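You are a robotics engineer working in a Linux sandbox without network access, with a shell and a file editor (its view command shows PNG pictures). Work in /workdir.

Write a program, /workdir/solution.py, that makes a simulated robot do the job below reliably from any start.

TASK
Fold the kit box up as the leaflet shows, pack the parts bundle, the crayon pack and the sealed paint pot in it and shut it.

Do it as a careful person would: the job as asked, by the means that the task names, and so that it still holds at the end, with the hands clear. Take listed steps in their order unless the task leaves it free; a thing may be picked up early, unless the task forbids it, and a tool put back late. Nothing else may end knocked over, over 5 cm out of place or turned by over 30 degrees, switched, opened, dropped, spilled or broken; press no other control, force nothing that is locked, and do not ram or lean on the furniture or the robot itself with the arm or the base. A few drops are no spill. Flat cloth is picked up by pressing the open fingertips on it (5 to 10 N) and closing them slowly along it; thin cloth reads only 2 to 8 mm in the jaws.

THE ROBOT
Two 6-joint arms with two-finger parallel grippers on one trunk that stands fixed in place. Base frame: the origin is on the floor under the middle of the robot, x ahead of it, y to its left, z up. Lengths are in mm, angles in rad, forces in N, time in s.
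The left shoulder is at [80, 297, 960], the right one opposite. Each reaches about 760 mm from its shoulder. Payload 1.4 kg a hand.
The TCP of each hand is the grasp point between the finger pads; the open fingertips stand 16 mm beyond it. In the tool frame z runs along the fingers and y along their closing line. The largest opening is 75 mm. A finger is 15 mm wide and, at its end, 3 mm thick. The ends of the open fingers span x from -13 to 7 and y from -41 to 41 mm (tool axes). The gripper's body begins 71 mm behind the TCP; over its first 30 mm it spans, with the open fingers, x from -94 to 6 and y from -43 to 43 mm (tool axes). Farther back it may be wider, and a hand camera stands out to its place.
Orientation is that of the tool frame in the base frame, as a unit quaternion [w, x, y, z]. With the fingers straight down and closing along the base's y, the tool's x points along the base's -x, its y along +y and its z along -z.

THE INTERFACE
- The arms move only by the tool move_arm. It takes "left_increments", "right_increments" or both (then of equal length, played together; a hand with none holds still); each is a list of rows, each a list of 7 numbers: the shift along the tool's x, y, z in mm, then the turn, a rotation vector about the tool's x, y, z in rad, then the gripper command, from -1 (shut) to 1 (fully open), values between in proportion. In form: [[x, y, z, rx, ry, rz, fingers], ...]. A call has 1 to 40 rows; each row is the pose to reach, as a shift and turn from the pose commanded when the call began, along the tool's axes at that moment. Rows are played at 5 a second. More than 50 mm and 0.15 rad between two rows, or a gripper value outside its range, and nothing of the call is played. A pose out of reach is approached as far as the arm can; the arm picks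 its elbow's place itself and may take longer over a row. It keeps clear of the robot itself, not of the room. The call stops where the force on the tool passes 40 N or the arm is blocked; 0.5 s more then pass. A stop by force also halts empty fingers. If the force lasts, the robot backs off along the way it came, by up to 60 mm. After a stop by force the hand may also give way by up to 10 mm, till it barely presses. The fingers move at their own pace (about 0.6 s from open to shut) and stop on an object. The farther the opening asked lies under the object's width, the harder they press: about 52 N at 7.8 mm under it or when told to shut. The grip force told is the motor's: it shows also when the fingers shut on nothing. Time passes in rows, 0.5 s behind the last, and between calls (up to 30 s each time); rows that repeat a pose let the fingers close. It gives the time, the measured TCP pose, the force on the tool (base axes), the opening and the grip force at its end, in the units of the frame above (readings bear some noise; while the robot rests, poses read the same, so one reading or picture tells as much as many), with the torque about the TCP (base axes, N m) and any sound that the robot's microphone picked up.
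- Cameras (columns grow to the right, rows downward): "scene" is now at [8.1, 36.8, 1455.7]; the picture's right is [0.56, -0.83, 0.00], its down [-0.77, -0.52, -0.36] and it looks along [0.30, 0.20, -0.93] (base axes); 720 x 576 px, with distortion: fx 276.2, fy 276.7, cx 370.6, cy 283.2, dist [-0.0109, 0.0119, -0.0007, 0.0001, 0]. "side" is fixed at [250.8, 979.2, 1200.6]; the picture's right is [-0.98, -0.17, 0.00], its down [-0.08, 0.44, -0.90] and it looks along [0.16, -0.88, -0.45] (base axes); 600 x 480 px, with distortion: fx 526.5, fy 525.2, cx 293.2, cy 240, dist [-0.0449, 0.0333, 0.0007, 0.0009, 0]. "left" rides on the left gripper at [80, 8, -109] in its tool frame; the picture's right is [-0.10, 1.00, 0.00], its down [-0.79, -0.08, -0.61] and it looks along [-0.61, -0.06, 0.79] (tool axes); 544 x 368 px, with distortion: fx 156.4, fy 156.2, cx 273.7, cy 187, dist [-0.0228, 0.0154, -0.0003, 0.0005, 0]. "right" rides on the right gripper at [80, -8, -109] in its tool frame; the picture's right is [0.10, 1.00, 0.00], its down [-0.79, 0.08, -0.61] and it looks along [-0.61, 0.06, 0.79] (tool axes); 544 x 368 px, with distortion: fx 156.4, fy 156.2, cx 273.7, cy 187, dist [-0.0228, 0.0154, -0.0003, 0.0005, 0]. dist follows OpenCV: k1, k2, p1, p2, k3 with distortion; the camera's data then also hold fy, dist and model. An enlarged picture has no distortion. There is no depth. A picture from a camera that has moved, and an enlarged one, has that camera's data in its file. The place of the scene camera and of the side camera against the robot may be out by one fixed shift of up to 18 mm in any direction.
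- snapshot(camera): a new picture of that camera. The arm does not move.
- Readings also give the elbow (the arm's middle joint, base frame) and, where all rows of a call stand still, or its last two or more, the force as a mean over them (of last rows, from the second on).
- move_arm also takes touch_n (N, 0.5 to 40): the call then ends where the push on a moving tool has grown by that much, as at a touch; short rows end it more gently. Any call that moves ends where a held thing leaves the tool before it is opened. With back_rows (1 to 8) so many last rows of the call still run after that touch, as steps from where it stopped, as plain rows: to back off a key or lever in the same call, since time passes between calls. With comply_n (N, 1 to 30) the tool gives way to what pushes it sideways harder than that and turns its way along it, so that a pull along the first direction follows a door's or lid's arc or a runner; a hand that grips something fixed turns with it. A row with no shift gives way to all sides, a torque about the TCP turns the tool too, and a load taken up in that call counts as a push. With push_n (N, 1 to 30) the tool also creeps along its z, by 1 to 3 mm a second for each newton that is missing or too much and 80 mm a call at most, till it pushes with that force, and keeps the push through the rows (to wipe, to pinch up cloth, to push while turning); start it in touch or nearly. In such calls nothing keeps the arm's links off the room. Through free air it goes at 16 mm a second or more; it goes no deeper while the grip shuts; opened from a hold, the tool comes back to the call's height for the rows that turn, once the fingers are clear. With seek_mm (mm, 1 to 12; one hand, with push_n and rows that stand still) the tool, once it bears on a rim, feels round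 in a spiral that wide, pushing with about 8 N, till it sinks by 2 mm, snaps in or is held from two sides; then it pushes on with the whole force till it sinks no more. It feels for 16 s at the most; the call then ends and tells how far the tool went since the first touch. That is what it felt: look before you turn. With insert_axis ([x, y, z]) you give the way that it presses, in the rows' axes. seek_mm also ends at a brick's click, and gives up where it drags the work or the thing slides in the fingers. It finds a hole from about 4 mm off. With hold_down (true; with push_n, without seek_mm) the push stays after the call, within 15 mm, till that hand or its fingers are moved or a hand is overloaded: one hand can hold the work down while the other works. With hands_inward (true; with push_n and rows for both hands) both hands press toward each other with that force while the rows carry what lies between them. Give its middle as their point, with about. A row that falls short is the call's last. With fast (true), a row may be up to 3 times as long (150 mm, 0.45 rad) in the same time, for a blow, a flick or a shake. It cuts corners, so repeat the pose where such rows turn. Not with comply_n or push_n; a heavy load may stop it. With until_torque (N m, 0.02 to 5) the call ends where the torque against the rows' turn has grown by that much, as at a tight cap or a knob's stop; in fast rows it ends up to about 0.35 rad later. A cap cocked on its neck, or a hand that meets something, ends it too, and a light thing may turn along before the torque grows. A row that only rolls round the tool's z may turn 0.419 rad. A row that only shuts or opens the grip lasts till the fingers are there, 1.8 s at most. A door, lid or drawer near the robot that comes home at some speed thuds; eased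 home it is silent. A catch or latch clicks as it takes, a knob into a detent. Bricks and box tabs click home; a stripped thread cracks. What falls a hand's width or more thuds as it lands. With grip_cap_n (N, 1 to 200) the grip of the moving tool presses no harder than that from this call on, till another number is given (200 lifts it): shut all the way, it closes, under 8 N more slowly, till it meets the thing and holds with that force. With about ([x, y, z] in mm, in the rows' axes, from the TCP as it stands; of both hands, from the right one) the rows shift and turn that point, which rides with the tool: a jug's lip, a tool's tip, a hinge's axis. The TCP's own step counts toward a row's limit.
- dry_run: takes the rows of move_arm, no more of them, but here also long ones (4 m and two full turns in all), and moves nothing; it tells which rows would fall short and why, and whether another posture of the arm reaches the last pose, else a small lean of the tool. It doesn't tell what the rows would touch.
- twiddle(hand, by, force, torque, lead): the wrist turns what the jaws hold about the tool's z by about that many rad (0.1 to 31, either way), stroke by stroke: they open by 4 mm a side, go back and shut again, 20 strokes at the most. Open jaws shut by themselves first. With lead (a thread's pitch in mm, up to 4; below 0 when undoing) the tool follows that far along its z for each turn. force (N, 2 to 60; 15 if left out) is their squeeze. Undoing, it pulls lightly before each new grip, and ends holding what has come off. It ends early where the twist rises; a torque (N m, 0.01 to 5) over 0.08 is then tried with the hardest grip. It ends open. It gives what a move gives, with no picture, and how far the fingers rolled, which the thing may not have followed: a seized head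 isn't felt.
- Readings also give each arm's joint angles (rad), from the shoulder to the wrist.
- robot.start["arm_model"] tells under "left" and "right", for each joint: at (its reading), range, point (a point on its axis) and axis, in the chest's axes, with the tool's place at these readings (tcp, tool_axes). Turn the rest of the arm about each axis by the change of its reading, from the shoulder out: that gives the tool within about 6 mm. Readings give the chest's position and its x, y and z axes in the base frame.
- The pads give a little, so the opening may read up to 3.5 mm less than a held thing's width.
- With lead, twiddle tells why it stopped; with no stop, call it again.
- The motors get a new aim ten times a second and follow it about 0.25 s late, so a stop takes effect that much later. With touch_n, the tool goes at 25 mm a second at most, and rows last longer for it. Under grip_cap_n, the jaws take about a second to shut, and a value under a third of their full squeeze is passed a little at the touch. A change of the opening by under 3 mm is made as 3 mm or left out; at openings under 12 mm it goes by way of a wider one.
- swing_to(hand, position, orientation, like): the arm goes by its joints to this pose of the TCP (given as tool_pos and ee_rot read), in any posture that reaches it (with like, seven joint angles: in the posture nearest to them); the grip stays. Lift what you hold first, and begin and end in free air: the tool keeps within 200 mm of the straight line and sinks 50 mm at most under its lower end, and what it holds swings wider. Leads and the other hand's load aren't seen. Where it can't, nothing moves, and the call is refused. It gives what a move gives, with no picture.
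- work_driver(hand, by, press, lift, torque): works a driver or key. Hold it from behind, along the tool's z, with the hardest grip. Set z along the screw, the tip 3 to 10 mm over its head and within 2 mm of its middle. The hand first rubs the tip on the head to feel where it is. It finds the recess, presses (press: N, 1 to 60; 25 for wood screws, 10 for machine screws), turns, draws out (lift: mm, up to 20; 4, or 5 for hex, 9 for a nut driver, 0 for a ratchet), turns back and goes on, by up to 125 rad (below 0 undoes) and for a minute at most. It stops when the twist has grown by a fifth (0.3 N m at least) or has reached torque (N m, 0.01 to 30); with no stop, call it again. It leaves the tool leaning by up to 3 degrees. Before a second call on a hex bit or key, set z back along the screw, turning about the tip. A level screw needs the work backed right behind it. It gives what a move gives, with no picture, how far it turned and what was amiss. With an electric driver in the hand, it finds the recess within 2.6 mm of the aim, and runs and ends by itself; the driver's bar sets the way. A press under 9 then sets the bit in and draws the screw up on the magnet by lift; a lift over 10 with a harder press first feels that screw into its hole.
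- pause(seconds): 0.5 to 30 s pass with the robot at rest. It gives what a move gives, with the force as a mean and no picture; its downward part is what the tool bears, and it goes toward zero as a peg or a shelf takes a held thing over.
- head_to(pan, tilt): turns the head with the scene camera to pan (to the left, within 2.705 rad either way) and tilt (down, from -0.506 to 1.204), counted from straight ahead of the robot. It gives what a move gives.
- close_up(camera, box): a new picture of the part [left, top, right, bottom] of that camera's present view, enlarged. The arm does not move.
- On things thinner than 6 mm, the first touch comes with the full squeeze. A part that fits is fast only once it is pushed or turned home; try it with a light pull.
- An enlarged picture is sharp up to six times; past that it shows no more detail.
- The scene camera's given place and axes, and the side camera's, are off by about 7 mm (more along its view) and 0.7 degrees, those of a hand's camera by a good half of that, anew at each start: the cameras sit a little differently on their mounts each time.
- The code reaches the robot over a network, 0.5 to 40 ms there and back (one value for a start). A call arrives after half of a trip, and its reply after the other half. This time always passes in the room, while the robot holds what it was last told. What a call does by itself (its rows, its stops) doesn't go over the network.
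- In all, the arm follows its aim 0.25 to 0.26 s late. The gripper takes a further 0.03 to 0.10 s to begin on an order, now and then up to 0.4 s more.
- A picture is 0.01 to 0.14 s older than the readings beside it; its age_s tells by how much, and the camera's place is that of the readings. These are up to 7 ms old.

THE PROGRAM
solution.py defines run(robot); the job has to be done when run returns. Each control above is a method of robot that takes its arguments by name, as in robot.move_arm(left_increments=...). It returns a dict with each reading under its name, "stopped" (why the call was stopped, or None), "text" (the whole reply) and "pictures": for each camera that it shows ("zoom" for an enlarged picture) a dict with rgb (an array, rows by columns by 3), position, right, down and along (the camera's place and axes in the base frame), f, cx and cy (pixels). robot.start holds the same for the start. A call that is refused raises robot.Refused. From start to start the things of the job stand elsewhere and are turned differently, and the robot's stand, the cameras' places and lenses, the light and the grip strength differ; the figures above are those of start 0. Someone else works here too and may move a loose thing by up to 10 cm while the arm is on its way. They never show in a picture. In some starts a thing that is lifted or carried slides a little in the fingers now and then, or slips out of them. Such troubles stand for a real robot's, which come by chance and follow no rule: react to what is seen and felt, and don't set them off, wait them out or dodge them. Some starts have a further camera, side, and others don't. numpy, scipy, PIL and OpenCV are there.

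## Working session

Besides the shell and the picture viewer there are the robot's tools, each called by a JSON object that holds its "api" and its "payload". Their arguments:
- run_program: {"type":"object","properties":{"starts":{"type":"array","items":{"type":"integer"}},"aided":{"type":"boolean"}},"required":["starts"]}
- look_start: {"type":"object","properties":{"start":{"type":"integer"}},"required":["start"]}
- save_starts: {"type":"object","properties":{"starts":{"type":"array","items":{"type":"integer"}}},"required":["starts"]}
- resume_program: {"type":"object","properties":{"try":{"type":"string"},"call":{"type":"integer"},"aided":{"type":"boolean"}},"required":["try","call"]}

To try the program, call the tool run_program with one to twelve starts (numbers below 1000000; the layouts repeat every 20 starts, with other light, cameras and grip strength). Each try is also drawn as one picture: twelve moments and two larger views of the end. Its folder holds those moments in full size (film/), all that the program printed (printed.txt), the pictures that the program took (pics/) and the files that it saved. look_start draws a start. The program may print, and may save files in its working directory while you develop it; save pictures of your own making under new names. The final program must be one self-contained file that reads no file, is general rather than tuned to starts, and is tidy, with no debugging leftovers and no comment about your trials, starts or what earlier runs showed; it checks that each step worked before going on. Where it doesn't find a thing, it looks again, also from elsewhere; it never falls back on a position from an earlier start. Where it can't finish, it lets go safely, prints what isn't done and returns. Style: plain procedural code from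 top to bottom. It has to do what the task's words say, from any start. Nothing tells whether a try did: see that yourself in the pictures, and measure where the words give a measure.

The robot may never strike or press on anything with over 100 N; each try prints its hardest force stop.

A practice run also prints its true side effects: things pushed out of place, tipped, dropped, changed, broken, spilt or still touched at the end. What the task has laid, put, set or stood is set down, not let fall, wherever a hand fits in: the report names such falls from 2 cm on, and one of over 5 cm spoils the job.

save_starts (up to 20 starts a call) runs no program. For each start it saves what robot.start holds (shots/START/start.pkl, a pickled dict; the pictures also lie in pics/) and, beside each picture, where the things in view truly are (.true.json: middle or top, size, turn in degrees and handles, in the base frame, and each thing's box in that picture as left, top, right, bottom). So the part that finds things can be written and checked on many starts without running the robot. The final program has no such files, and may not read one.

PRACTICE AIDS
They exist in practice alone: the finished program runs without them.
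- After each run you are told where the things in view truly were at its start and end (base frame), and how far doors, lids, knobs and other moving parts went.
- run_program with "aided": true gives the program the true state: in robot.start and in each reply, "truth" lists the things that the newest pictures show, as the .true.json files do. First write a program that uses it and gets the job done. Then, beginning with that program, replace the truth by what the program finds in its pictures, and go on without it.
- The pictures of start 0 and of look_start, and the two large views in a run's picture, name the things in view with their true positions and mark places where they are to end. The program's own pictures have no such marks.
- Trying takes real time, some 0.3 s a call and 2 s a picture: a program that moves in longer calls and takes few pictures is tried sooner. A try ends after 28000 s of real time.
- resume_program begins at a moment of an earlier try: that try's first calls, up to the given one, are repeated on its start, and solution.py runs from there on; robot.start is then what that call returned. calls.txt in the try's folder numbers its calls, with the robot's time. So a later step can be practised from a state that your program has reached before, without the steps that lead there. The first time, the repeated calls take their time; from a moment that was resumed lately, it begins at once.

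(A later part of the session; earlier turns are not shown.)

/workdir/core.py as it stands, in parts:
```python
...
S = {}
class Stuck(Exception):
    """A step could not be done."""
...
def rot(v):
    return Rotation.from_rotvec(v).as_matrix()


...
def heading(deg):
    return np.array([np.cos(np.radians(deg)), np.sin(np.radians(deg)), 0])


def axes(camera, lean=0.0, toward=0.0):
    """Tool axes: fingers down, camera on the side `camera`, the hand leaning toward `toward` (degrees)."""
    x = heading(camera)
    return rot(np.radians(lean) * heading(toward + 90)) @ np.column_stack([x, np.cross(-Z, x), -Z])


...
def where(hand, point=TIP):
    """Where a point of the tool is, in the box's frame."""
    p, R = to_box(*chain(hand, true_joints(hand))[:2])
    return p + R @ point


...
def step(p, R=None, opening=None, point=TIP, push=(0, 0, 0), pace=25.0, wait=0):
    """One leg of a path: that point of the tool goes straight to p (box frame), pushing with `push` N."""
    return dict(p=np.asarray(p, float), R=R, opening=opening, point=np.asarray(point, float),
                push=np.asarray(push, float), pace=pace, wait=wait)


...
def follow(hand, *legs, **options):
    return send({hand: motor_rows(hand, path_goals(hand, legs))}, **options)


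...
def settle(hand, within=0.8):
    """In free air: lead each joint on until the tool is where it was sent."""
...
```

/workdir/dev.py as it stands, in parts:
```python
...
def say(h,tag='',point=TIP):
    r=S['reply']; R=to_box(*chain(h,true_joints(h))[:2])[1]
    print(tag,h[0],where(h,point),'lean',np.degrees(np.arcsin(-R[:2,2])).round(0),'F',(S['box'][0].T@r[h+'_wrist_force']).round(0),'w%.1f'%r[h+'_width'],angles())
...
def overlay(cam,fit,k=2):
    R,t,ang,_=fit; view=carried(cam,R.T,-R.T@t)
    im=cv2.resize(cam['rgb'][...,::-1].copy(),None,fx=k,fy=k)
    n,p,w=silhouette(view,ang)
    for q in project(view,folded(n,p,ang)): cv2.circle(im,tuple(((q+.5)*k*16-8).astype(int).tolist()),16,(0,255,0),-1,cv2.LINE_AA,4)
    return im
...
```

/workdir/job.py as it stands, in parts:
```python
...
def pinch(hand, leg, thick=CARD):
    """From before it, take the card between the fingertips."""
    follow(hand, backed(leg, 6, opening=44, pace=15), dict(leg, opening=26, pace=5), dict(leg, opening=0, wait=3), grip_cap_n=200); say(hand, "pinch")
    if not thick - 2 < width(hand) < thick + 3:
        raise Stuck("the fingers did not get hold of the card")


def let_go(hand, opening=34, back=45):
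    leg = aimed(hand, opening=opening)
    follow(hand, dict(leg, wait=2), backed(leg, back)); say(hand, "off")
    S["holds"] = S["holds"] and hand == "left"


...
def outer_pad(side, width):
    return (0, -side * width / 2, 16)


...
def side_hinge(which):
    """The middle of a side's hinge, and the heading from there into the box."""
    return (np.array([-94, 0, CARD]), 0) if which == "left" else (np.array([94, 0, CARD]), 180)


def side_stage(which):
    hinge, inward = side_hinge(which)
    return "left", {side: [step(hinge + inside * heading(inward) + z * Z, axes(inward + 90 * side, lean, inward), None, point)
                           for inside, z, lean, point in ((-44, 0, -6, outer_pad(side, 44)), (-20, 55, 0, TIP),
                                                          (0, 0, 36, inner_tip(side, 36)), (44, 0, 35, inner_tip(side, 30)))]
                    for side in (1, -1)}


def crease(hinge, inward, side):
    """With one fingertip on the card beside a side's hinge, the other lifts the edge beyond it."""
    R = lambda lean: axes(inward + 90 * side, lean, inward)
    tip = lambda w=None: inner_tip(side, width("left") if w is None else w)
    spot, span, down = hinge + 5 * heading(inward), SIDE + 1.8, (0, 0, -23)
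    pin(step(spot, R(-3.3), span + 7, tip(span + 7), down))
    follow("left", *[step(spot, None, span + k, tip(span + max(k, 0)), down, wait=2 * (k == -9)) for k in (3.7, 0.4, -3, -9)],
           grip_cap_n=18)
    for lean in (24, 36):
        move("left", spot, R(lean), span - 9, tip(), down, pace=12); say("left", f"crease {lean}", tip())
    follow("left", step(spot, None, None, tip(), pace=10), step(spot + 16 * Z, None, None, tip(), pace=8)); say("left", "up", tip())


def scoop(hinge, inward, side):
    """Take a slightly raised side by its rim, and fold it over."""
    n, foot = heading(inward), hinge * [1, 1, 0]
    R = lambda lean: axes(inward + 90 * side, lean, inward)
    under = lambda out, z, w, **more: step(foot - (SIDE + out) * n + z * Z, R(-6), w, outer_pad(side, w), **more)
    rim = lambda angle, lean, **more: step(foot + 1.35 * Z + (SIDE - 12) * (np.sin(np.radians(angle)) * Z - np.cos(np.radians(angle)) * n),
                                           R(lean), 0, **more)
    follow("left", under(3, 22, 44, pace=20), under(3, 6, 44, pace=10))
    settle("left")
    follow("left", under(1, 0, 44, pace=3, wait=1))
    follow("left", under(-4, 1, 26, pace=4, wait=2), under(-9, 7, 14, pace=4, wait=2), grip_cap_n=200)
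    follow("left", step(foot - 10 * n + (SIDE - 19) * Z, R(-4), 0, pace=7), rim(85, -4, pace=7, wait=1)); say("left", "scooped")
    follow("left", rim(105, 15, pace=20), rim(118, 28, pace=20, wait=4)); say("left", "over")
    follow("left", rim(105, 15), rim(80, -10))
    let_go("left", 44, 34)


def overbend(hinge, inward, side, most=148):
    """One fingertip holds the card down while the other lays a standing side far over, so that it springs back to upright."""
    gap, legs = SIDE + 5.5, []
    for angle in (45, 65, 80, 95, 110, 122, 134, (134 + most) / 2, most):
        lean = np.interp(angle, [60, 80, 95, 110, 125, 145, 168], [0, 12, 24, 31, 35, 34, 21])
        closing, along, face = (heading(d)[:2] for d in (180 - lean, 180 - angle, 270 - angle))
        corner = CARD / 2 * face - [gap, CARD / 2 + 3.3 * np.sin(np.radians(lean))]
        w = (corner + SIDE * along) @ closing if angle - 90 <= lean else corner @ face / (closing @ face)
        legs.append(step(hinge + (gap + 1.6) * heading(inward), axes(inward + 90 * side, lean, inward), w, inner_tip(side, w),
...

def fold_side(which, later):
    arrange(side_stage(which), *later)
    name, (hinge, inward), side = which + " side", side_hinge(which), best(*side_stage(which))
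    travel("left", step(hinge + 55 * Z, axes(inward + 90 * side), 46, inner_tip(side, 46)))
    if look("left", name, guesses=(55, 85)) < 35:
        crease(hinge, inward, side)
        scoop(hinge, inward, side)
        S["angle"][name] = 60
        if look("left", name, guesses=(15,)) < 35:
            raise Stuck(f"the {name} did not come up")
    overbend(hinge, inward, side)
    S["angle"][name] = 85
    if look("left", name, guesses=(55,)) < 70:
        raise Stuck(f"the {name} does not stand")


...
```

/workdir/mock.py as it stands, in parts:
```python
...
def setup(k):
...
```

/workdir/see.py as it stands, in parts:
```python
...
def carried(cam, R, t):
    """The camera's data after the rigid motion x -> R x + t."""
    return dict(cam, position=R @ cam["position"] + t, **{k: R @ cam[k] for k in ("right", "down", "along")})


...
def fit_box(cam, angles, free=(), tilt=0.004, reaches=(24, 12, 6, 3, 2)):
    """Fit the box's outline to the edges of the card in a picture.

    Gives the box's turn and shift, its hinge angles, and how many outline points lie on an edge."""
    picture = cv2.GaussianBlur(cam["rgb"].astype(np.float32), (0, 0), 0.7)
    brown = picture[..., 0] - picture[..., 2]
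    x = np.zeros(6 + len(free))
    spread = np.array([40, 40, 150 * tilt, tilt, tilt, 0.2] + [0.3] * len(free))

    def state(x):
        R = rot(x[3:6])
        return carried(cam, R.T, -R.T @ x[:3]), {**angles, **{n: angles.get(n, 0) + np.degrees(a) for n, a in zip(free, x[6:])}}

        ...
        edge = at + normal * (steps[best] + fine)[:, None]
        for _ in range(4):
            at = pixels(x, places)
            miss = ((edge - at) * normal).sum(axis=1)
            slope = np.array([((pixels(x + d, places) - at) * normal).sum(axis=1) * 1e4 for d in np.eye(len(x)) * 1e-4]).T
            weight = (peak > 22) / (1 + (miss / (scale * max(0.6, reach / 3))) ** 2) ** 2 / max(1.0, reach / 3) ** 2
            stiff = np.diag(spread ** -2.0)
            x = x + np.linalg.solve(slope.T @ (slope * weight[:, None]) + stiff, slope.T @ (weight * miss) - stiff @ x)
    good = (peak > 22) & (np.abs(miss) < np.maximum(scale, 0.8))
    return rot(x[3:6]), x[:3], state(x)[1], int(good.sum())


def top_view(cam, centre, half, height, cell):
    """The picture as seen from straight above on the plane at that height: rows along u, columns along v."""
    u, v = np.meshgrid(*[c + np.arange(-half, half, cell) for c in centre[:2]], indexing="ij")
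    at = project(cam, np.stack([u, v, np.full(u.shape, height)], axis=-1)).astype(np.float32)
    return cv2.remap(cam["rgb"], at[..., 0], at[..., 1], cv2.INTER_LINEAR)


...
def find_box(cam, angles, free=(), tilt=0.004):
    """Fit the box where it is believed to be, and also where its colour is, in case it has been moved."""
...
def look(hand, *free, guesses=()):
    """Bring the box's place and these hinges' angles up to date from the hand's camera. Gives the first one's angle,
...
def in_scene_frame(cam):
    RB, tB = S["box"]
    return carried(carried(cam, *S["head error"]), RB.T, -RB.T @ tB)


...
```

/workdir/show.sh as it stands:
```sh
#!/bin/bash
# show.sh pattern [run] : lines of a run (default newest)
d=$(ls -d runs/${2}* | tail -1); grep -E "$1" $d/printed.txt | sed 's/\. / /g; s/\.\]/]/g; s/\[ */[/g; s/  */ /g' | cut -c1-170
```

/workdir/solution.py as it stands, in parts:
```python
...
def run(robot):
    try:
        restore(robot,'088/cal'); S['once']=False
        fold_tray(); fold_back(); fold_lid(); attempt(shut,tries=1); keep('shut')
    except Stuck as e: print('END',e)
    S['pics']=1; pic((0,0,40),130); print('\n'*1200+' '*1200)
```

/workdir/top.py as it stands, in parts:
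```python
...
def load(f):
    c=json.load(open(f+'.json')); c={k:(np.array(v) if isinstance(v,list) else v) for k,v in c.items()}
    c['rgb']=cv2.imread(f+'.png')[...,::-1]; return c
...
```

```bash
cd /workdir && cat dev.py solution.py mock.py; ./show.sh 'pin|bent|look|eased|over|FAIL|crease|scoop|!' 089
```

```text
import pickle,sys,glob,time
from see import *
np.set_printoptions(precision=1,suppress=True,linewidth=170)
def truth(r=None): return {t['name'].replace('kit box ',''):t for t in (r or S['reply']).get('truth',[])}
SH={'left side':'LS','right side':'RS','left front ear':'LFE','right front ear':'RFE','front wall':'FW','wall top':'WT','inner wall':'IW','left back ear':'LBE','right back ear':'RBE','back wall':'BW','lid':'LID','left lid wing':'LW','right lid wing':'RW','lid flap':'FL','flap':'FL','left wing':'LW','right wing':'RW'}
def angles():
    t=truth(); b=t.get('kit box')
    la=S.setdefault('la',{}); ch=[k for k in SH if k in t and abs(t[k]['now']-la.get(k,0))>1.5]
    la.update({k:t[k]['now'] for k in ch})
    s=' '.join(f"{SH[k]}={t[k]['now']:.0f}" for k in ch)
    if b:
        k=(b['centre'],b['yaw'],b['tilt'])
        if k!=S.get('lastb'): s+=" box %d,%d,%d %d t%s"%(*k[0],k[1],k[2])
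        S['lastb']=k
    return s
class Count:
    def __init__(s,robot,n=0): s.robot=robot; s.n=n; s.start=robot.start; s.Refused=robot.Refused
    def __getattr__(s,k):
        f=getattr(s.robot,k)
        def g(**kw):
            s.n+=1; r=f(**kw)
            if 'truth' in r: S.setdefault('tr',{}).update(truth(r))
            return r
        return g
def keep(name='state'):
    S['n']=S['robot'].n; print('KEEP',name,'call',S['n'],'t',S['reply']['clock'],summary())
    pickle.dump({k:v for k,v in S.items() if k not in('robot','told')},open(name+'.pkl','wb'))
def summary():
    t=S.get('tr',{}); b=t.get('kit box')
    return ' '.join(f"{SH[k]}={t[k]['now']:.0f}" for k in SH if k in t and abs(t[k]['now'])>3)+(' box %d,%d %d'%(*b['centre'][:2],b['yaw']) if b else '')
def restore(robot,f):
    a,b=f.split('/'); S.update(pickle.load(open(glob.glob(f'/workdir/runs/{a}*/{b}.pkl')[0],'rb'))); S['robot']=Count(robot,S['n']); S['told']=told_
def say(h,tag='',point=TIP):
    r=S['reply']; R=to_box(*chain(h,true_joints(h))[:2])[1]
    print(tag,h[0],where(h,point),'lean',np.degrees(np.arcsin(-R[:2,2])).round(0),'F',(S['box'][0].T@r[h+'_wrist_force']).round(0),'w%.1f'%r[h+'_width'],angles())
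def pic(p=(0,0,20),half=110,cam='side'):
    if not S.get('pics') or cam not in S['cams']: return
    c=S['cams'][cam]; u,v=project(c,to_base(np.array(p,float),np.eye(3))[0]); H,W=c['rgb'].shape[:2]
    hv=half*H/W; u=np.clip(u,half,W-half); v=np.clip(v,hv,H-hv)
    return S['robot'].close_up(camera=cam,box=[int(u-half),int(v-hv),int(u+half),int(v+hv)])['pictures']['zoom']
def begin(robot):
    wake(Count(robot)); S['cams']=robot.start['pictures']; S['told']=told_
def overlay(cam,fit,k=2):
    R,t,ang,_=fit; view=carried(cam,R.T,-R.T@t)
    im=cv2.resize(cam['rgb'][...,::-1].copy(),None,fx=k,fy=k)
    n,p,w=silhouette(view,ang)
    for q in project(view,folded(n,p,ang)): cv2.circle(im,tuple(((q+.5)*k*16-8).astype(int).tolist()),16,(0,255,0),-1,cv2.LINE_AA,4)
    return im
def told_(hand,picture,free,guesses,fits):
    true={k.replace('lid wing','wing').replace('lid flap','flap'):v['now'] for k,v in S.get('tr',{}).items() if 'now' in v}
    R,t,ang,n=max(fits,key=lambda f:f[3]); b=S.get('tr',{}).get('kit box'); RB,tB=S['box']
    pickle.dump(dict(cam=in_box_frame(hand,picture),prior=dict(S['angle']),free=free,guesses=guesses,true=true,fits=fits,box=S['box'],hand=hand,tb=b),open(f"look{S['robot'].n:03d}.pkl",'wb'))
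    err=(RB.T@(tB+RB@t-[*b['centre'][:2],740]))[:2].round(0) if b else ''
    print(f"  look{S['robot'].n}",hand[0],[f[3] for f in fits],t[:2].round(0),'%.1f'%np.degrees(rotvec(R)[2]),'err',err,' '.join(f'{SH[k]}={ang[k]:.0f}/{true.get(k,np.nan):.0f}' for k in free))
import sys,traceback; sys.path.insert(0,'/workdir')
from job import *
def run(robot):
    try:
        restore(robot,'088/cal'); S['once']=False
        fold_tray(); fold_back(); fold_lid(); attempt(shut,tries=1); keep('shut')
    except Stuck as e: print('END',e)
    S['pics']=1; pic((0,0,40),130); print('\n'*1200+' '*1200)
"offline stand-in: perfect tracking; runs the whole folding on each layout to test reach and the planner"
import core, see, dev, job, json
from job import *
TP=np.load('truepose.npy'); GEO=pickle.load(open('geo.pkl','rb'))
def fake_reply():
    r=dict(S.get('reply') or {},text='',stopped=None,clock=S.get('rows',0)/5)
    for h in HANDS:
        r[h+'_joint angles']=np.insert(S['goal'][h]-S['offset'][h],2,0); r[h+'_width']=max(S['opening'][h],2.3 if h=='left' else 8.4); r[h+'_wrist_force']=np.zeros(3)
    S['reply']=r
def fsend(aims,**o):
    S['rows']=S.get('rows',0)+max(len(bridged(h,r)) for h,r in aims.items())+2.5
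    for h,rows in aims.items():
        if rows: S['aim'][h],S['opening'][h]=rows[-1]
    fake_reply()
def flook(hand,*free,guesses=()): return S['angle'].get(free[0],0) if free else None
def install():
    for m in (core,see,dev,job):
        m.send=fsend; m.look=flook
        for n in ('anchor','settle','say','pic','keep'): setattr(m,n,lambda *a,**k:None)
def setup(k):
    install(); S.clear(); x,y,a=TP[k][:3]
    if abs(a)<3.2: a=np.degrees(a)
    q={h:np.array([PARKED[h],*DRAWN_IN]) for h in HANDS}; z=lambda:{h:np.zeros(6) for h in HANDS}
    S.update(robot=type('R',(),dict(Refused=KeyError))(),aim=dict(q),goal=dict(q),load=z(),lead=z(),offset=z(),eye={},angle={},clicks=1,firmness=1,holds=False,once=True,
             opening={h:75. for h in HANDS},box=(rot(Z*np.radians(a)),np.array([x,y,740.]))); fake_reply()
    raw=pickle.load(open(f'shots/{k}/start.pkl','rb'))['pictures']['scene']; S['head error']=(np.eye(3),np.zeros(3))
    R,t,_,n=find_box(in_scene_frame(raw),{}); RB,tB=S['box']; R=RB@rot(Z*rotvec(R)[2]); t=tB+RB@(t*[1,1,0]); R=RB@R.T
    S['head error']=(R,tB-R@t); return raw
def things(k):
    d={}
    for c in ('scene','side','left','right'):
        try: d.update({t['name']:t for t in json.load(open(f'shots/{k}/pics/000_{c}.true.json'))['things']})
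        except FileNotFoundError: pass
    return d
def fake_maps(k,raw):
    "the start pictures have the arms in them: count the hidden cells as table"
    old=see.colours
    def col(*a,**kw):
        m=old(*a,**kw); hidden=~np.any(list(m.values()),0); m['table']=m['table']|cv2.morphologyEx(np.uint8(hidden),cv2.MORPH_OPEN,np.ones((5,5))).astype(bool)
        m['white'][:int(cells(np.array([330,0]))[0]),int(cells(np.array([0,330]))[1]):]=False
        b=np.zeros(hidden.shape,np.uint8); cv2.fillPoly(b,[cells(GEO[k]['board'])[:,::-1].round().astype(np.int32)],1); m['board']=m['board']|(b>0); return m
    see.colours=col; map_table(raw); see.colours=old
if __name__=='__main__':
    for k in map(int,sys.argv[1:]):
        fake_maps(k,setup(k)); print('==',k,place().round())
        log=[]; job.print=lambda *a:log.append(a)
        oc=job.carry
        def c(h,t): print('  ',*log[-1][1:],'for',[f.name for f in __import__('traceback').extract_stack() if f.name.startswith(('fold','raise','crease','shut'))][-1]); oc(h,t)
        job.carry=c
        try: fold_tray(); fold_back(); fold_lid(); shut(); print('   ok %.0f s'%S['reply']['clock'])
        except Stuck as e: print('   STUCK',e,log[-2:])
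        job.carry=oc
 look40 l [104, 98, 74] [-0 -3] -0.0 err [-10 4] LS=4/0
pin l [-90.8 1.5 2.5] lean [-3 -0] F [1 -3 21] w46.0 box 376,122,741 35 t0
crease 24 l [-92.4 2.6 0.3] lean [24 -1] F [-1 3 20] w34.2 LS=19 box 377,122,741 35 t0
crease 36 l [-91.7 3.1 -0.2] lean [36 -1] F [-3 3 22] w29.3 LS=8
scooped l [-95.7 -0.7 26.2] lean [-4 0] F [-0 0 -2] w0.0 LS=7 box 390,135,741 36 t0
over l [-81.3 -0.8 24 ] lean [28 0] F [-3 4 1] w0.0 
 look60 l [97, 109] [19 2] 0.9 err [-10 4] LS=7/7
FAIL fold_side left the left side did not come up
 look68 l [102, 95, 69] [1 0] 0.3 err [-9 4] LS=8/7
pin l [-90.5 0 2.3] lean [-3 0] F [1 -0 19] w47.1 
crease 24 l [-95 1.7 0.8] lean [24 -1] F [-3 4 23] w32.7 LS=37 box 390,134,741 36 t0
crease 36 l [-93.9 2.1 -0.2] lean [36 -1] F [-5 4 23] w32.7 LS=49
scooped l [-94 -3 28.7] lean [-5 0] F [-1 1 -3] w6.5 LS=66 box 401,139,744 37 t1
over l [-80.3 -2.2 25.2] lean [27 0] F [-3 4 2] w6.1 LS=101 box 402,139,742 37 t0
 look84 l [96, 97] [8 -2] 0.5 err [-4 3] LS=42/52
pin l [-50.9 -1.2 1.7] lean [1 1] F [-1 1 17] w69.9 LS=44 box 397,140,741 38 t0
bent l [-63.5 -0.7 -1.6] lean [35 0] F [-1 -3 20] w22.4 LS=122 box 398,141,741 38 t0
eased l [-83.8 -0.8 59.8] lean [3 0] F [-1 2 -4] w61.6 LS=70 box 399,142,741 38 t0
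 look92 l [94, 93] [6 2] 0.9 err [-7 4] LS=62/70
FAIL fold_side left the left side does not stand
 look100 l [100] [-1 -2] -0.1 err [-7 3] 
pinch l [-91.9 -0 20.1] lean [-1 -0] F [0 -1 4] w2.3 LS=89 box 403,145,741 38 t0
 look110 l [94, 91, 112] [-9 -1] -0.1 err [-23 2] LS=88/70
pin l [-50.9 -0.7 2.1] lean [0 0] F [-1 -1 15] w69.9 box 383,146,741 36 t0
bent l [-65.4 -0.4 -1.1] lean [36 0] F [-1 -2 21] w22.4 LS=106 box 382,144,741 36 t0
eased l [-84.7 -1.9 60.4] lean [3 0] F [1 0 -3] w61.6 LS=70 box 383,145,741 36 t0
 look119 l [93, 91] [16 1] 0.0 err [-7 4] LS=62/70
FAIL fold_side left the left side does not stand
```

```bash
cd /workdir && ls runs | tail -35 | tr '\n' ' '; ls runs/061*; grep -n "^def " job_v1.py | tr '\n' ';'; sed -n 1,110p job_v1.py
```

```text
055_start18 056_start18 057_start18 058_start18 059_start18 060_start18 061_start18 062_start18 063_start18 064_start18 065_start18 066_start18 067_start18 068_start18 069_start18 070_start18 071_start18 072_start18 073_start18 074_start18 075_start18 076_start18 077_start18 078_start18 079_start18 080_start18 081_start18 082_start18 083_start18 084_start18 085_start18 086_start18 087_start18 088_start18 089_start18 calls.txt
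die.pkl
ears.pkl
film
film.png
look027.pkl
look047.pkl
look056.pkl
look060.pkl
look078.pkl
look087.pkl
look091.pkl
look102.pkl
look106.pkl
look114.pkl
look118.pkl
over.pkl
pics
printed.txt
raised.pkl
sides.pkl
solution.py
state.pkl
tipped.pkl
4:def inner_tip(side, width):;8:def outer_pad(side, width):;12:def best_side(hand, poses):;18:def eased(hand, p, R, point=TIP):;24:def lift(hand, height=75):;31:def travel(hand, p, R, opening, point=TIP, height=75):;40:def pin(hand, spot, R, opening, point, force=20):;47:def width(hand):;51:def crease(hand, hinge, inward, length, side, leans=(24, 36), inside=5, squeeze=20, hold=0):;66:def scoop(hand, hinge, inward, length, side, most):;84:def overbend(hand, hinge, inward, length, side, most):;102:def fold_up(hand, name, most):;127:def fold_ear(hand, which, end):;148:def hold_base(spot):;156:def facing(lean, aside, turn=0):;161:def front_lean(poses=((-25, -126, 110, 10), (-25, -94, 55, 5), (-25, -75, 10, 0))):;165:def together(legs, **options):;170:def tipped(tilt, push=(0, 0, 0), pace=25.0, out=18):;177:def hold_side():;184:def raise_front(u=-25.0):;205:def guide(hand, legs, lag, within=3.5, tries=2, shift=lambda: 0, tag="guide"):;218:def roll_over(u=-25.0):;241:def by_wall(grip, tilt, rise=0, shift=(0, 0), push=0, opening=0, **more):;248:def raise_back(grip=(-20, -10), shift=(0, -110)):;264:def survey(free):;270:def on_panel(name, angle, p, R, back=0, tilt=0, **more):;276:def fold_wing(which, most=166):;292:def fold_flap(side=1):;305:def on_lid(total, radius):;312:def over_hinge(total, push, **more):;319:def shut():;336:def tuck():;from dev import *


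def inner_tip(side, width):
    return (0, side * (width / 2 + 1.6), 16)


def outer_pad(side, width):
    return (0, -side * width / 2, 16)


def best_side(hand, poses):
    """Of the two ways round for the tool, the one that leaves the joints most room. poses(side): (p, R, point)."""
    return max((1, -1), key=lambda side: min(min(pose_joints(hand, *pose)[1] for pose in poses(side)), 0.5)
               - 0.02 * np.abs(pose_joints(hand, *poses(side)[0])[0] - S["goal"][hand]).max())


def eased(hand, p, R, point=TIP):
    """These axes, leaned toward the shoulder as far as it takes to reach p."""
    leans = [rot(np.radians(a) * heading(toward_shoulder(hand, p)[0] + 90)) @ R for a in range(0, 60, 4)]
    return next((R for R in leans if pose_joints(hand, p, R, point)[1] > 0.04), R)


def lift(hand, height=75):
    here = where(hand)
    if here[2] < height - 10:
        here[2] = height
        move(hand, here, eased(hand, here, to_box(*chain(hand, S["goal"][hand])[:2])[1]), pace=40)


def travel(hand, p, R, opening, point=TIP, height=75):
    """Up, over at that height, and down to p."""
    lift(hand, height)
    anchor(hand)
    above = np.array([p[0], p[1], max(p[2], height)])
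    swing(hand, pose_joints(hand, above, eased(hand, above, R, point), point)[0], opening)
    move(hand, p, R, opening, point, pace=25)


def pin(hand, spot, R, opening, point, force=20):
    """Set one fingertip down on the card and press."""
    move(hand, spot + 5 * Z, R, opening, point, pace=12)
    settle(hand)
    follow(hand, step(spot - 2 * Z, R, opening, point, pace=3), step(spot, R, opening, point, (0, 0, -force), pace=4))


def width(hand):
    return S["reply"][hand + "_width"]


def crease(hand, hinge, inward, length, side, leans=(24, 36), inside=5, squeeze=20, hold=0):
    """With one fingertip on the card beside a hinge, the other lifts the edge beyond it."""
    R = lambda lean: axes(inward + 90 * side, lean, inward)
    tip = lambda w=None: inner_tip(side, width(hand) if w is None else w)
    down = (0, 0, -27)
    spot, span = hinge + inside * heading(inward), length + inside - 3.2
    pin(hand, spot, R(-3.3), span + 7, tip(span + 7), 27)
    follow(hand, *[step(spot, None, span + k, tip(span + max(k, 0)), down, wait=2 * (k == -9)) for k in (3.7, 0.4, -3, -9)],
           grip_cap_n=squeeze)
    for lean in leans:
        move(hand, spot, R(lean), span - 9, tip(), down, pace=12, wait=hold * (lean == leans[-1]))
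    say(hand, str(lean), tip())
    follow(hand, step(spot, None, None, tip(), pace=10), step(spot + 16 * Z, None, None, tip(), pace=8)); say(hand, "up", tip())


def scoop(hand, hinge, inward, length, side, most):
    """Take a slightly raised panel by its rim, and fold it over to that angle."""
    n = heading(inward)
    R = lambda lean: axes(inward + 90 * side, lean, inward)
    foot, w = hinge * [1, 1, 0], length + 7
    move(hand, foot - (length + 3) * n + 22 * Z, R(-6), w, outer_pad(side, w), pace=20)
    move(hand, foot - (length + 3) * n + 6 * Z, R(-6), w, outer_pad(side, w), pace=10)
    settle(hand)
    move(hand, foot - (length + 1) * n, R(-6), w, outer_pad(side, w), pace=3, wait=1)
    follow(hand, step(foot - (length - 4) * n + 1 * Z, R(-6), 26, outer_pad(side, 26), pace=4, wait=2),
           step(foot - (length - 9) * n + 7 * Z, R(-6), 14, outer_pad(side, 14), pace=4, wait=2), grip_cap_n=200)
    rim = lambda angle: foot + 1.35 * Z + (length - 12) * (np.sin(np.radians(angle)) * Z - np.cos(np.radians(angle)) * n)
    follow(hand, step(foot - 10 * n + (length - 19) * Z, R(-4), 0, pace=7), step(rim(85), R(-4), 0, pace=7, wait=1)); say(hand, "pinch")
    follow(hand, *[step(rim(angle), R(angle - 90), 0, pace=20) for angle in (105, most)], step(rim(most), wait=4)); say(hand, "over")
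    follow(hand, *[step(rim(angle), R(angle - 90), 0, pace=25) for angle in (105, 80)], step(rim(80), None, 44, wait=2),
           step(rim(80) + 32 * Z, None, 44)); say(hand, "off")


def overbend(hand, hinge, inward, length, side, most):
    """One fingertip holds the card down while the other lays a standing panel far over, so that it springs back to upright."""
    gap, poses = length + 5.5, []
    for angle in (45, 65, 80, 95, 110, 122, 134, (134 + most) / 2, most):
        lean = np.interp(angle, [60, 80, 95, 110, 125, 145, 168], [0, 12, 24, 31, 35, 34, 21])
        closing, along, face = (heading(d)[:2] for d in (180 - lean, 180 - angle, 270 - angle))
        corner = CARD / 2 * face - [gap, CARD / 2 + 3.3 * np.sin(np.radians(lean))]
        w = (corner + length * along) @ closing if angle - 90 <= lean else corner @ face / (closing @ face)
        poses.append((axes(inward + 90 * side, lean, inward), w, inner_tip(side, w)))
    spot, down = hinge + (gap + 1.6) * heading(inward), (0, 0, -27)
    pin(hand, spot, *poses[0], 27); say(hand, "pin", poses[0][2])
    for k in (1, 4, 7):
        follow(hand, *[step(spot, *pose, down, pace=15) for pose in poses[k:k + 3]], grip_cap_n=200); say(hand, "bend", poses[min(k + 2, 8)][2])
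    follow(hand, step(spot, *poses[-1], down, wait=25), *[step(spot, *poses[k], down) for k in (6, 4, 2, 1)],
           step(spot, *poses[1], pace=15)); say(hand, "eased")
    return poses


def fold_up(hand, name, most):
    _, (u, v), lies, outline = PANELS[name]
    hinge, inward = np.array([u, v, CARD]), lies + 180
    length = max(np.subtract(outline, (u, v)) @ heading(lies)[:2])
    side = best_side(hand, lambda side: [(hinge + z * Z, axes(inward + 90 * side, lean, inward), TIP)
                                         for z, lean in ((0, -6), (20, 40))])
    travel(hand, hinge + 55 * Z, axes(inward + 90 * side), length + 9, inner_tip(side, length + 9))
    tlook(hand, ["lid"])
    crease(hand, hinge, inward, length, side)
```

```bash
cd /workdir && cat runs/061*/solution.py 2>/dev/null | head -60; ./show.sh '.' 061 | head -40; echo; ./show.sh '.' 060 | head -30
```

```text
import sys; sys.path.insert(0,'/workdir')
from job import *
def run(robot):
    restore(robot,'022/cal')
    fold_up('left','left side'); fold_up('left','right side'); keep('sides')
    if min(truth()[k+' side']['now'] for k in HANDS)<80: return
    fold_front_ear('left','left'); fold_front_ear('left','right'); keep('ears')
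    if truth()['right front ear']['now']<65: return
    hold_side(); raise_front()
    if truth()['front wall']['now']>40: roll_over()
    keep()
 look 103 [-0.6 -2.2 0.6] -0.2 
36 l [-93.3 0.8 -0.2] lean [36 -1] F [-4 3 27] w32.7 g14 LS=40 box 376,121,741 35 t0
 ! stopped in row 4 (left hand): the held thing left the tool; the commanded pose is now the measured one []
up l [-91.4 -2.7 21.6] lean [37 0] F [-1 0 -3] w30.0 g0 LS=16 box 376,122,741 35 t0
pinch l [-93.5 -1.9 30.2] lean [-5 0] F [-1 2 -1] w1.9 g58 LS=84 box 378,122,742 35 t0
over l [-76.1 -0.3 23.6] lean [39 0] F [-3 4 2] w1.9 g58 LS=128 box 379,122,742 35 t0
off l [-96.9 -0.5 58.9] lean [-10 0] F [1 0 -3] w43.7 g0 LS=68 box 378,122,742 35 t0
 look 100 [5.2 -2.7 0.3] 0.4 LS=60
regrip l [-96.9 -0.4 22.9] lean [-12 -0] F [-0 1 -0] w2.3 g58 LS=77 box 380,124,742 35 t0
over l [-73.8 -1 12.8] lean [45 -0] F [-9 8 10] w2.3 g58 LS=135 box 385,126,741 36 t0
press l [-68.4 -1.8 7.4] lean [44 -0] F [-8 4 20] w7.6 g8 LS=143 LFE=-14 LBE=-14 box 389,128,741 36 t0
off l [-92.2 -1.7 61.2] lean [2 0] F [1 -1 -3] w40.3 g0 LS=84 LFE=-1 LBE=-1 box 382,126,742 36 t0
 look 97 [4.4 0.4 0.2] 0.4 LS=77
 look 99 [-0.3 4.7 -0.9] 0.2 
36 l [87.5 -1.1 -1.9] lean [-34 1] F [2 -2 24] w33.4 g22 RS=38 box 383,127,741 36 t0
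up l [92.1 0.2 23.1] lean [-36 -0] F [1 1 -3] w29.6 g0 RS=15 box 382,126,741 36 t0
pinch l [94.7 1 32.8] lean [4 0] F [4 -3 -0] w1.9 g58 RS=83 box 380,126,742 36 t0
over l [78.1 -4.3 26.7] lean [-41 1] F [1 -1 4] w1.9 g58 RS=129 box 390,126,741 36 t0
off l [99.6 0.1 59.3] lean [10 1] F [-4 5 -3] w44.5 g0 RS=68 box 389,126,741 35 t0
 look 96 [2.5 -4.3 0.2] -0.5 RS=61
regrip l [98 -1.4 23.5] lean [12 0] F [2 -0 0] w1.9 g58 RS=78 box 388,124,742 36 t0
over l [76.3 -3.1 16.1] lean [-46 1] F [1 1 12] w1.9 g58 RS=136 box 390,124,741 35 t0
press l [71.3 -3.8 9.5] lean [-45 1] F [4 1 22] w7.2 g8 RS=148 RFE=-27 RBE=-27 box 390,125,741 35 t0
off l [94.5 0.6 62.8] lean [-2 0] F [1 0 -3] w39.9 g0 RS=86 RFE=-10 RBE=-10 box 387,124,742 35 t0
 look 94 [0.8 0.1 1.1] -0.3 RS=84
KEEP sides call 87
 look 70 [0.1 -6.5 0.1] -0.0 LS=76
pin l [-40 -88.2 2.8] lean [5 -0] F [-1 1 14] w73.7 g0 box 388,123,742 35 t0
sweep l [-42.6 -88.4 1.9] lean [5 1] F [-2 3 16] w56.6 g0 LS=85 LFE=13 box 386,122,742 35 t0
sweep l [-42.5 -88.7 2.2] lean [4 2] F [3 -9 13] w38.4 g0 LS=91 LFE=36 box 386,121,742 35 t0
sweep l [-46.2 -90.2 1.5] lean [7 1] F [-1 4 16] w27.0 g0 LS=87 LFE=69 box 385,120,742 35 t0
sweep l [-46.3 -90.5 3.2] lean [7 -2] F [0 -5 14] w39.5 g0 LS=80 LFE=123 box 386,120,742 35 t0
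off l [-54.7 -96.6 55.4] lean [5 2] F [-1 1 -3] w27.4 g0 LFE=70 box 384,120,742 35 t0
 look 63 [-0.6 -0.7 0.1] 0.2 LS=67 LFE=70
 look 67 [-2.3 0.6 -0 ] -0.3 RS=82
pin l [38.7 -89.2 0.5] lean [-5 -0] F [1 -4 15] w74.1 g0 
sweep l [38.5 -90.7 1.8] lean [-4 2] F [3 -6 13] w55.9 g0 RFE=12 box 387,121,742 35 t0
sweep l [39 -91.6 2 ] lean [-4 3] F [0 1 13] w38.0 g0 RS=91 RFE=37 box 389,121,742 35 t0
sweep l [42 -89.7 0.8] lean [-5 1] F [-2 6 15] w24.7 g0 RS=89 RFE=72 box 390,121,742 35 t0
sweep l [44.1 -89.9 0 ] lean [-6 -3] F [1 -3 16] w39.1 g0 RS=82 RFE=130

 look 103 [-0.6 -2.2 0.6] -0.2 
36 l [-93 4.6 0.4] lean [36 -1] F [-4 3 25] w32.3 g12 LS=40 box 376,121,741 35 t0
up l [-88.6 -4.3 24.3] lean [36 1] F [-1 -1 -2] w30.0 g0 LS=15 box 377,122,741 35 t0
pinch l [-95.6 -0.2 28 ] lean [-4 0] F [-1 0 -2] w6.1 g20 LS=62 box 385,127,742 35 t0
over l [-70.1 -0.5 18.7] lean [45 -0] F [-1 -3 10] w1.9 g58 LS=136 box 380,121,741 35 t0
open l [-68.8 0.1 14.7] lean [45 -0] F [-8 4 17] w6.8 g6 LS=140 LFE=-6 LBE=-6
press l [-65 -0.4 10.5] lean [44 -1] F [-6 -0 20] w7.2 g8 LS=150 LFE=-34 LBE=-35
off l [-93.7 -1.2 62.8] lean [2 0] F [1 1 -3] w39.9 g0 LS=88 LFE=-14 LBE=-14 box 377,121,742 35 t0
 look 98 [1.7 -2.2 0.5] 0.5 LS=83
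 look 99 [1.1 3.6 -0.6] 0.1 
36 l [86.8 -0.4 -1.9] lean [-34 1] F [4 -1 23] w33.4 g22 RS=39 box 378,122,741 35 t0
up l [92.9 -0.6 24.1] lean [-37 0] F [1 1 -4] w29.6 g0 RS=15 box 377,121,741 35 t0
pinch l [96.4 -1.6 33.2] lean [4 0] F [5 -5 1] w2.3 g58 RS=81 box 376,121,742 36 t0
over l [73.3 -5.1 22.1] lean [-46 1] F [1 -4 13] w1.9 g58 RS=137 RFE=-2 RBE=-2 box 385,124,741 35 t0
open l [71.7 -6.3 18.3] lean [-46 1] F [4 4 20] w7.2 g8 RS=141 RFE=-8 RBE=-8 box 385,124,741 36 t0
press l [65.7 -5.5 9.9] lean [-45 2] F [5 -0 21] w7.2 g8 RS=158 RFE=-62 RBE=-62 box 385,124,741 35 t0
off l [93.7 0.4 63.7] lean [-2 0] F [1 -2 -2] w39.9 g0 RS=91 RFE=-31 RBE=-31 box 384,124,742 35 t0
 look 76 [6.1 -3 0.5] -1.1 RS=88
KEEP sides call 75
 look 75 [1.2 -3.3 0.1] 0.2 LS=80
pin l [-42.3 -65.8 2.1] lean [7 1] F [2 -3 13] w71.8 g0 box 384,124,741 35 t0
sweep l [-40.9 -66.2 2.3] lean [6 3] F [-1 -3 14] w65.7 g0 LFE=15
sweep l [-42.3 -68.7 2.1] lean [5 5] F [0 -8 13] w39.5 g0 LS=93 LFE=49 box 384,126,741 35 t0
sweep l [-44.8 -75.9 2.3] lean [8 2] F [-1 -1 15] w35.7 g3 LS=86 LFE=87 box 390,131,741 31 t0
off l [-57.5 -79.2 56.5] lean [5 5] F [0 -1 -2] w39.1 g0 LFE=49 box 390,132,742 31 t0
 look 71 [14.1 3.5 0.1] -3.0 LS=74 LFE=50
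 look 95 [-3 2.2 0.5] -0.5 RS=89
pin l [41 -67.1 0.8] lean [-7 1] F [1 -3 13] w72.2 g0 box 390,132,741 31 t0
sweep l [38.2 -69.1 1.6] lean [-5 5] F [1 -3 13] w65.0 g0 RFE=11
sweep l [41 -72.8 2.1] lean [-5 6] F [2 -6 12] w39.9 g0 RS=94 RFE=37 box 387,133,741 31 t0
```

```bash
cd /workdir && cat > v.py <<'E'
"v.py run look... : overlays of all fits of a look"
from dev import *
d=glob.glob(f'runs/{sys.argv[1]}*')[0]; ims=[]
for n in sys.argv[2:]:
    L=pickle.load(open(f'{d}/look{int(n):03d}.pkl','rb'))
    print(n,[(f[3],f[1].round(0),{k:round(f[2][k]) for k in L['free']}) for f in L['fits']],{k:round(L['true'].get(k,999)) for k in L['free']})
    b=max(L['fits'],key=lambda f:f[3]); ims.append(overlay(L['cam'],b,2))
    if len(sys.argv)==3 and b is not L['fits'][0]: ims.append(overlay(L['cam'],L['fits'][0],2))
im=np.vstack(ims) if len(ims)<3 else np.vstack([np.hstack((ims+[0*ims[0]])[i:i+2]) for i in range(0,len(ims),2)])
k=min(1,1100/im.shape[1],1100/im.shape[0]); cv2.imwrite('pics/m.png',cv2.resize(im,None,fx=k,fy=k,interpolation=cv2.INTER_AREA))
E
python3 v.py 089 110
```

```text
110 [(94, array([ 5., -1., -0.]), {'left side': 65}), (91, array([ 5., -1., -0.]), {'left side': 65}), (112, array([-9., -1., -0.]), {'left side': 88})] {'left side': 70}
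```

View /workdir/pics/m.png

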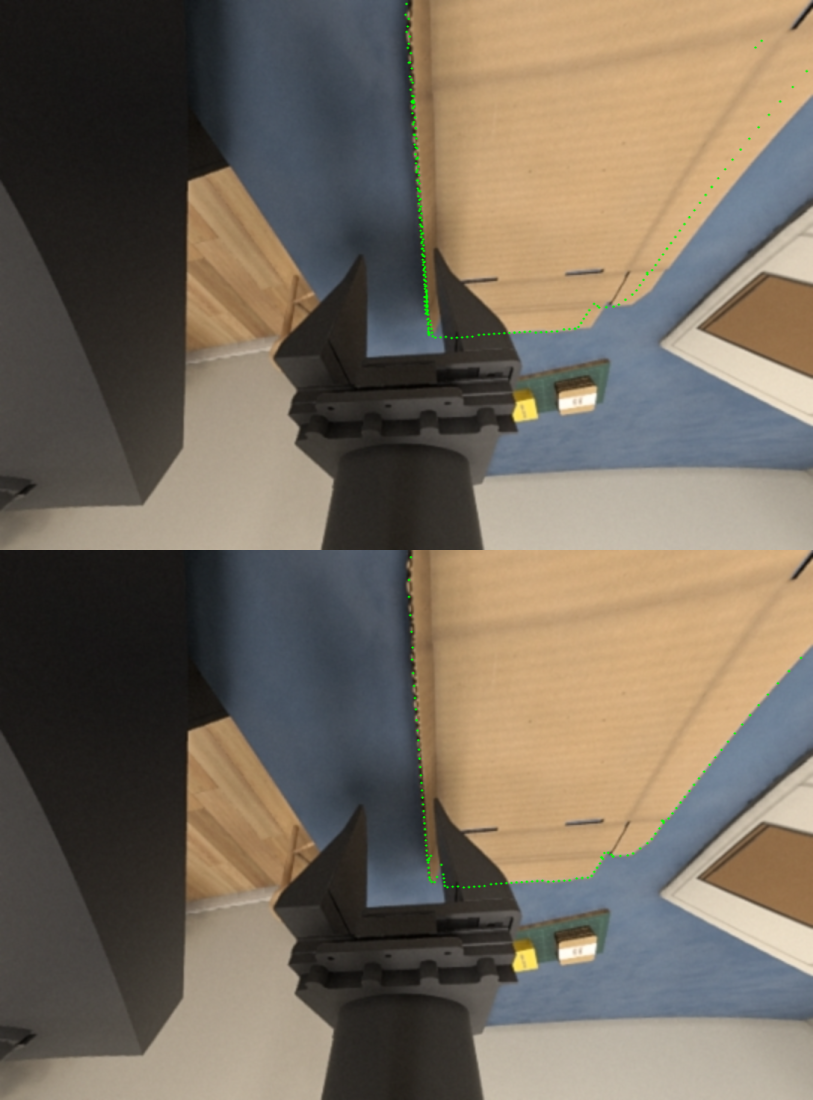

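```bash
cd /workdir && python3 - <<'E'
import re
s=open('see.py').read()
old=s[s.index("    good = (peak > 22) & (np.abs(miss)"):s.index("def top_view")]
new='''    good = (peak > 22) & (np.abs(miss) < np.maximum(scale, 0.8))
    crowd = (np.linalg.norm(at[:, None] - at, axis=2) < 7 * scale[:, None]).sum(axis=1)
    share = np.minimum(1, 3 / crowd) * np.isfinite(profile).all(axis=1)
    return rot(x[3:6]), x[:3], state(x)[1], int(share @ np.where(good, 1, -0.25))


'''
s=s.replace(old,new).replace("and how many outline points lie on an edge.","and a count of the outline's points that lie on an edge.")
open('see.py','w').write(s)
E
cat > relook.py <<'E'
"relook.py run... : redo saved looks with the present code"
from dev import *
for r in sys.argv[1:]:
  for f in sorted(glob.glob(f'runs/{r}*/look*.pkl')):
    L=pickle.load(open(f,'rb'))
    if 'fits' not in L: continue
    cam,free=L['cam'],L['free']; R,t,a,n=find_box(cam,L['prior'],free); fits=[(R,t,a,n)]
    for g in L['guesses']:
        R1,t1,a,n=fit_box(carried(cam,R.T,-R.T@t),{**L['prior'],free[0]:g},free); fits.append((R@R1,t+R@t1,a,n-3))
    RB,tB=L['box']; b=L['tb']
    print(f[5:8],f[-7:-4],' | '.join(f"{x[3]}({y[3]}) {(RB.T@(tB+RB@x[1]-[*b['centre'][:2],740]))[:2].round(0)} "+' '.join('%.0f'%x[2][k] for k in free) for x,y in zip(fits,L['fits'])),'true',[round(L['true'].get(k,999)) for k in free])
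E
python3 relook.py 089
python3 - <<'E'
import sys; sys.path.insert(0,'/workdir')
import mock; from mock import *
for k in range(0,20,3):
    raw=setup(k); print(k,fit_box(in_scene_frame(raw),{})[3],end='; ')
E
```

```text
089 040 98(104) [-10.   4.] 4 | 90(98) [-10.   4.] 17 | 46(74) [-10.   3.] 87 true [0]
089 060 87(97) [-10.   1.] 6 | 103(109) [-10.   4.] 7 true [7]
089 068 94(102) [-9.  4.] 8 | 86(95) [-10.   4.] 18 | 43(69) [-9.  3.] 87 true [7]
089 084 84(96) [-4.  3.] 42 | 86(97) [-4.  3.] 42 true [52]
089 092 86(94) [-7.  4.] 62 | 84(93) [-7.  5.] 62 true [70]
089 100 90(100) [-7.  3.]  true []
089 110 83(94) [-9.  2.] 65 | 81(91) [-9.  2.] 65 | 29(112) [-23.   2.] 88 true [70]
089 119 82(93) [-7.  4.] 62 | 80(91) [-7.  4.] 63 true [70]
0 45; 3 8; 6 45; 9 40; 12 60; 15 175; 18 41; 
```

```bash
cd /workdir && python3 - <<'E'
s=open('job.py').read()
a=s.index("def side_stage(which):"); b=s.index("def crease(hinge")
s=s[:a]+'''def by_rim(hinge, inward, side, angle, radius=17, push=0, **more):
    """The left hand's leg that holds a side at this angle, with the fingertips that far from its hinge."""
    along = np.sin(np.radians(angle)) * Z - np.cos(np.radians(angle)) * heading(inward)
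    return step(hinge - CARD / 2 * Z + radius * along, axes(inward + 90 * side, angle - 90, inward), 0, push=(0, 0, -push), **more)


def side_stage(which):
    hinge, inward = side_hinge(which)
    return "left", {side: [step(hinge - 44 * heading(inward), axes(inward + 90 * side, -6, inward), None, outer_pad(side, 44))]
                    + [by_rim(hinge, inward, side, *pose) for pose in ((78, 62), (90, 17), (120, 17), (146, 17))] for side in (1, -1)}


'''+s[b:]
a=s.index("def scoop(hinge"); b=s.index("def fold_side(")
s=s[:a]+'''def scoop(hinge, inward, side):
    """Take a slightly raised side by its rim, and fold it up."""
    n, foot, R = heading(inward), hinge * [1, 1, 0], axes(inward + 90 * side, -6, inward)
    under = lambda out, z, w, **more: step(foot - (SIDE + out) * n + z * Z, R, w, outer_pad(side, w), **more)
    rim = lambda angle, **more: by_rim(hinge, inward, side, angle, 25, **more)
    follow("left", under(3, 22, 44, pace=20), under(3, 6, 44, pace=10))
    settle("left")
    follow("left", under(1, 0, 44, pace=3, wait=1))
    follow("left", under(-4, 1, 26, pace=4, wait=2), under(-9, 7, 14, pace=4, wait=2), grip_cap_n=200)
    follow("left", step(foot - 10 * n + 18 * Z, R, 0, pace=7), rim(85, pace=7, wait=1)); say("left", "scooped")
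    follow("left", rim(105), rim(120, wait=4)); say("left", "over")
    follow("left", rim(100), rim(78))
    let_go("left", 44, 36)


def overbend(hinge, inward, side):
    """Take a standing side by its face and lay it far over, so that it springs back to upright."""
    rim = lambda angle, **more: by_rim(hinge, inward, side, angle, **more)
    pinch("left", rim(78))
    follow("left", rim(100), rim(120, push=2), rim(135, push=4, pace=15), rim(146, push=6, pace=15, wait=25)); say("left", "bent")
    follow("left", rim(130), rim(110), rim(86))
    let_go("left", 40)


'''+s[b:]
s=s.replace('''    if look("left", name, guesses=(55, 85)) < 35:
        crease(hinge, inward, side)
        scoop(hinge, inward, side)
        S["angle"][name] = 60
        if look("left", name, guesses=(15,)) < 35:
            raise Stuck(f"the {name} did not come up")
    overbend''','''    if look("left", name, guesses=(55, 75)) < 35:
        crease(hinge, inward, side)
        scoop(hinge, inward, side)
        S["angle"][name] = 58
        if look("left", name, guesses=(10,)) < 35:
            raise Stuck(f"the {name} did not come up")
    overbend''').replace('''    S["angle"][name] = 85
    if look("left", name, guesses=(55,)) < 70:''','''    S["angle"][name] = 80
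    if look("left", name, guesses=(55,)) < 70:''')
open('job.py','w').write(s)
E
python3 mock.py 0 1 2 3 4 5 6 7 8 9 10 11 12 13 14 15 16 17 18 19 2>&1 | grep -E "STUCK|side|==" | cut -c1-110 | tr '\n' ' ' | sed 's/  */ /g; s/==/\n==/g'
```

```text
== 0 [360. 256. 23.] [360. 256. 23.] 0.05 -> [350. 240. 44.] [ 26. 83. 37. 109.] for fold_side 
== 1 [347. 184. 37.] 
== 2 [422. 123. 72.] [422. 123. 72.] -0.45 -> [370. 140. 52.] [ 28. 51. 119. 165.] for fold_side 
== 3 [323. 158. 63.] 
== 4 [431. 137. 54.] [431. 137. 54.] -0.29 -> [380. 160. 52.] [26. 61. 53. 80.] for fold_side 
== 5 [300. 151. 25.] [300. 151. 25.] -0.12 -> [350. 200. 48.] [30. 65. 25. 97.] for fold_side 
== 6 [407. 192. 53.] 
== 7 [380. 55. 29.] File "/workdir/job.py", line 176, in fold_side scoop(hinge, inward, side) attempt(fold_side, first, later) print("FAIL", job.__name__, details[:2] if job != fold_side else details[0], str(trouble)[:90]); keep(f"fa 
```

{"api": "resume_program", "payload": {"try": "088_start18", "call": 36, "aided": true}}

```text
start 18: the program ran to its end; ended at 348 s after 163 calls; force stops 0; side effects: none; picture: runs/090_start18/film.png
truly, at the start (base frame, mm): kit box middle [376.0, 122.0, 741.0], turned 35.0 degrees; parts bundle middle [658.0, -39.0, 755.0], turned -37.0 degrees; kit box inside top [375.0, 123.0, 743.0], turned 35.0 degrees; crayon pack middle [610.0, -103.0, 755.0], turned -37.0 degrees; sealed paint pot middle [563.0, -168.0, 759.0], turned -37.0 degrees; kit box left side middle [284.0, 57.0, 741.0], turned to 0.0 degrees (shut 90.0, open 0.0); kit box left front ear middle [342.0, -25.0, 741.0], turned to 0.0 degrees (shut 90.0, open 0.0); kit box back wall middle [319.0, 204.0, 741.0], turned to -0.0 degrees (shut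 90.0, open 0.0); kit box left back ear middle [227.0, 139.0, 741.0], turned to 0.0 degrees (shut 90.0, open 0.0); kit box front wall middle [434.0, 40.0, 741.0], turned to -0.0 degrees (shut 90.0, open 0.0); kit box wall top middle [446.0, 22.0, 741.0], turned to 0.0 degrees (shut 90.0, open 0.0); kit box right side middle [468.0, 187.0, 741.0], turned to 0.0 degrees (shut 90.0, open 0.0); kit box inner wall middle [459.0, 4.0, 741.0], turned to 0.0 degrees (shut 90.0, open 0.0); kit box lid middle [264.0, 282.0, 741.0], turned to 0.0 degrees (shut 90.0, open 0.0); kit box right back ear middle [411.0, 268.0, 741.0], turned to 0.0 degrees (shut 90.0, open 0.0); kit box left lid wing middle [178.0, 225.0, 741.0], turned to 0.0 degrees (shut 90.0, open 0.0)
truly, at the end (base frame, mm): kit box middle [391.0, 124.0, 742.0], turned 34.0 degrees; parts bundle middle [658.0, -39.0, 755.0], turned -37.0 degrees; kit box inside top [390.0, 125.0, 743.0], turned 34.0 degrees; crayon pack middle [610.0, -103.0, 755.0], turned -37.0 degrees; sealed paint pot middle [563.0, -168.0, 759.0], turned -37.0 degrees; kit box right back ear middle [419.0, 263.0, 759.0], turned to -6.5 degrees (shut 90.0, open 0.0); kit box right side middle [473.0, 179.0, 760.0], turned to 76.4 degrees (shut 90.0, open 0.0); kit box back wall middle [335.0, 207.0, 742.0], turned to -0.2 degrees (shut 90.0, open 0.0); kit box right lid wing middle [366.0, 346.0, 742.0], turned to 0.1 degrees (shut 90.0, open 0.0); kit box right front ear middle [500.0, 99.0, 765.0], turned to 81.5 degrees (shut 90.0, open 0.0); box leaflet middle [617.0, 320.0, 873.0], turned -56.0 degrees; kit box lid middle [282.0, 286.0, 741.0], turned to 0.2 degrees (shut 90.0, open 0.0); kit box front wall middle [447.0, 41.0,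 741.0], turned to 0.0 degrees (shut 90.0, open 0.0); kit box left back ear middle [254.0, 151.0, 759.0], turned to -2.7 degrees (shut 90.0, open 0.0); kit box left side middle [310.0, 69.0, 760.0], turned to 78.8 degrees (shut 90.0, open 0.0); kit box wall top middle [459.0, 23.0, 742.0], turned to 0.3 degrees (shut 90.0, open 0.0)
truly, parts that move: kit box left side turns from 90 (shut) to 0 (open) degrees: 0 at the start, 0 to 143.1 on the way, 78.8 at the end; kit box left front ear turns from 90 (shut) to 0 (open) degrees: 0 at the start, -15 to 112 on the way, 64.2 at the end; kit box back wall turns from 90 (shut) to 0 (open) degrees: -0 at the start, -0.4 to 0.4 on the way, -0.2 at the end; kit box left back ear turns from 90 (shut) to 0 (open) degrees: 0 at the start, -15.6 to 0.1 on the way, -2.7 at the end; kit box front wall turns from 90 (shut) to 0 (open) degrees: -0 at the start, -0 to 0.4 on the way, 0 at the end; kit box wall top turns from 90 (shut) to 0 (open) degrees: 0 at the start, 0 to 0.3 on the way, 0.3 at the end; kit box right side turns from 90 (shut) to 0 (open) degrees: 0 at the start, 0 to 144.5 on the way, 76.4 at the end; kit box inner wall turns from 90 (shut) to 0 (open) degrees: 0 at the start, 0 to 0.1 on the way, 0.1 at the end
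198 call 198 t 348.2 LS=79 RS=76 LFE=64 RFE=82 RBE=-6 box 391,124 34
END the box is not to be seen
```

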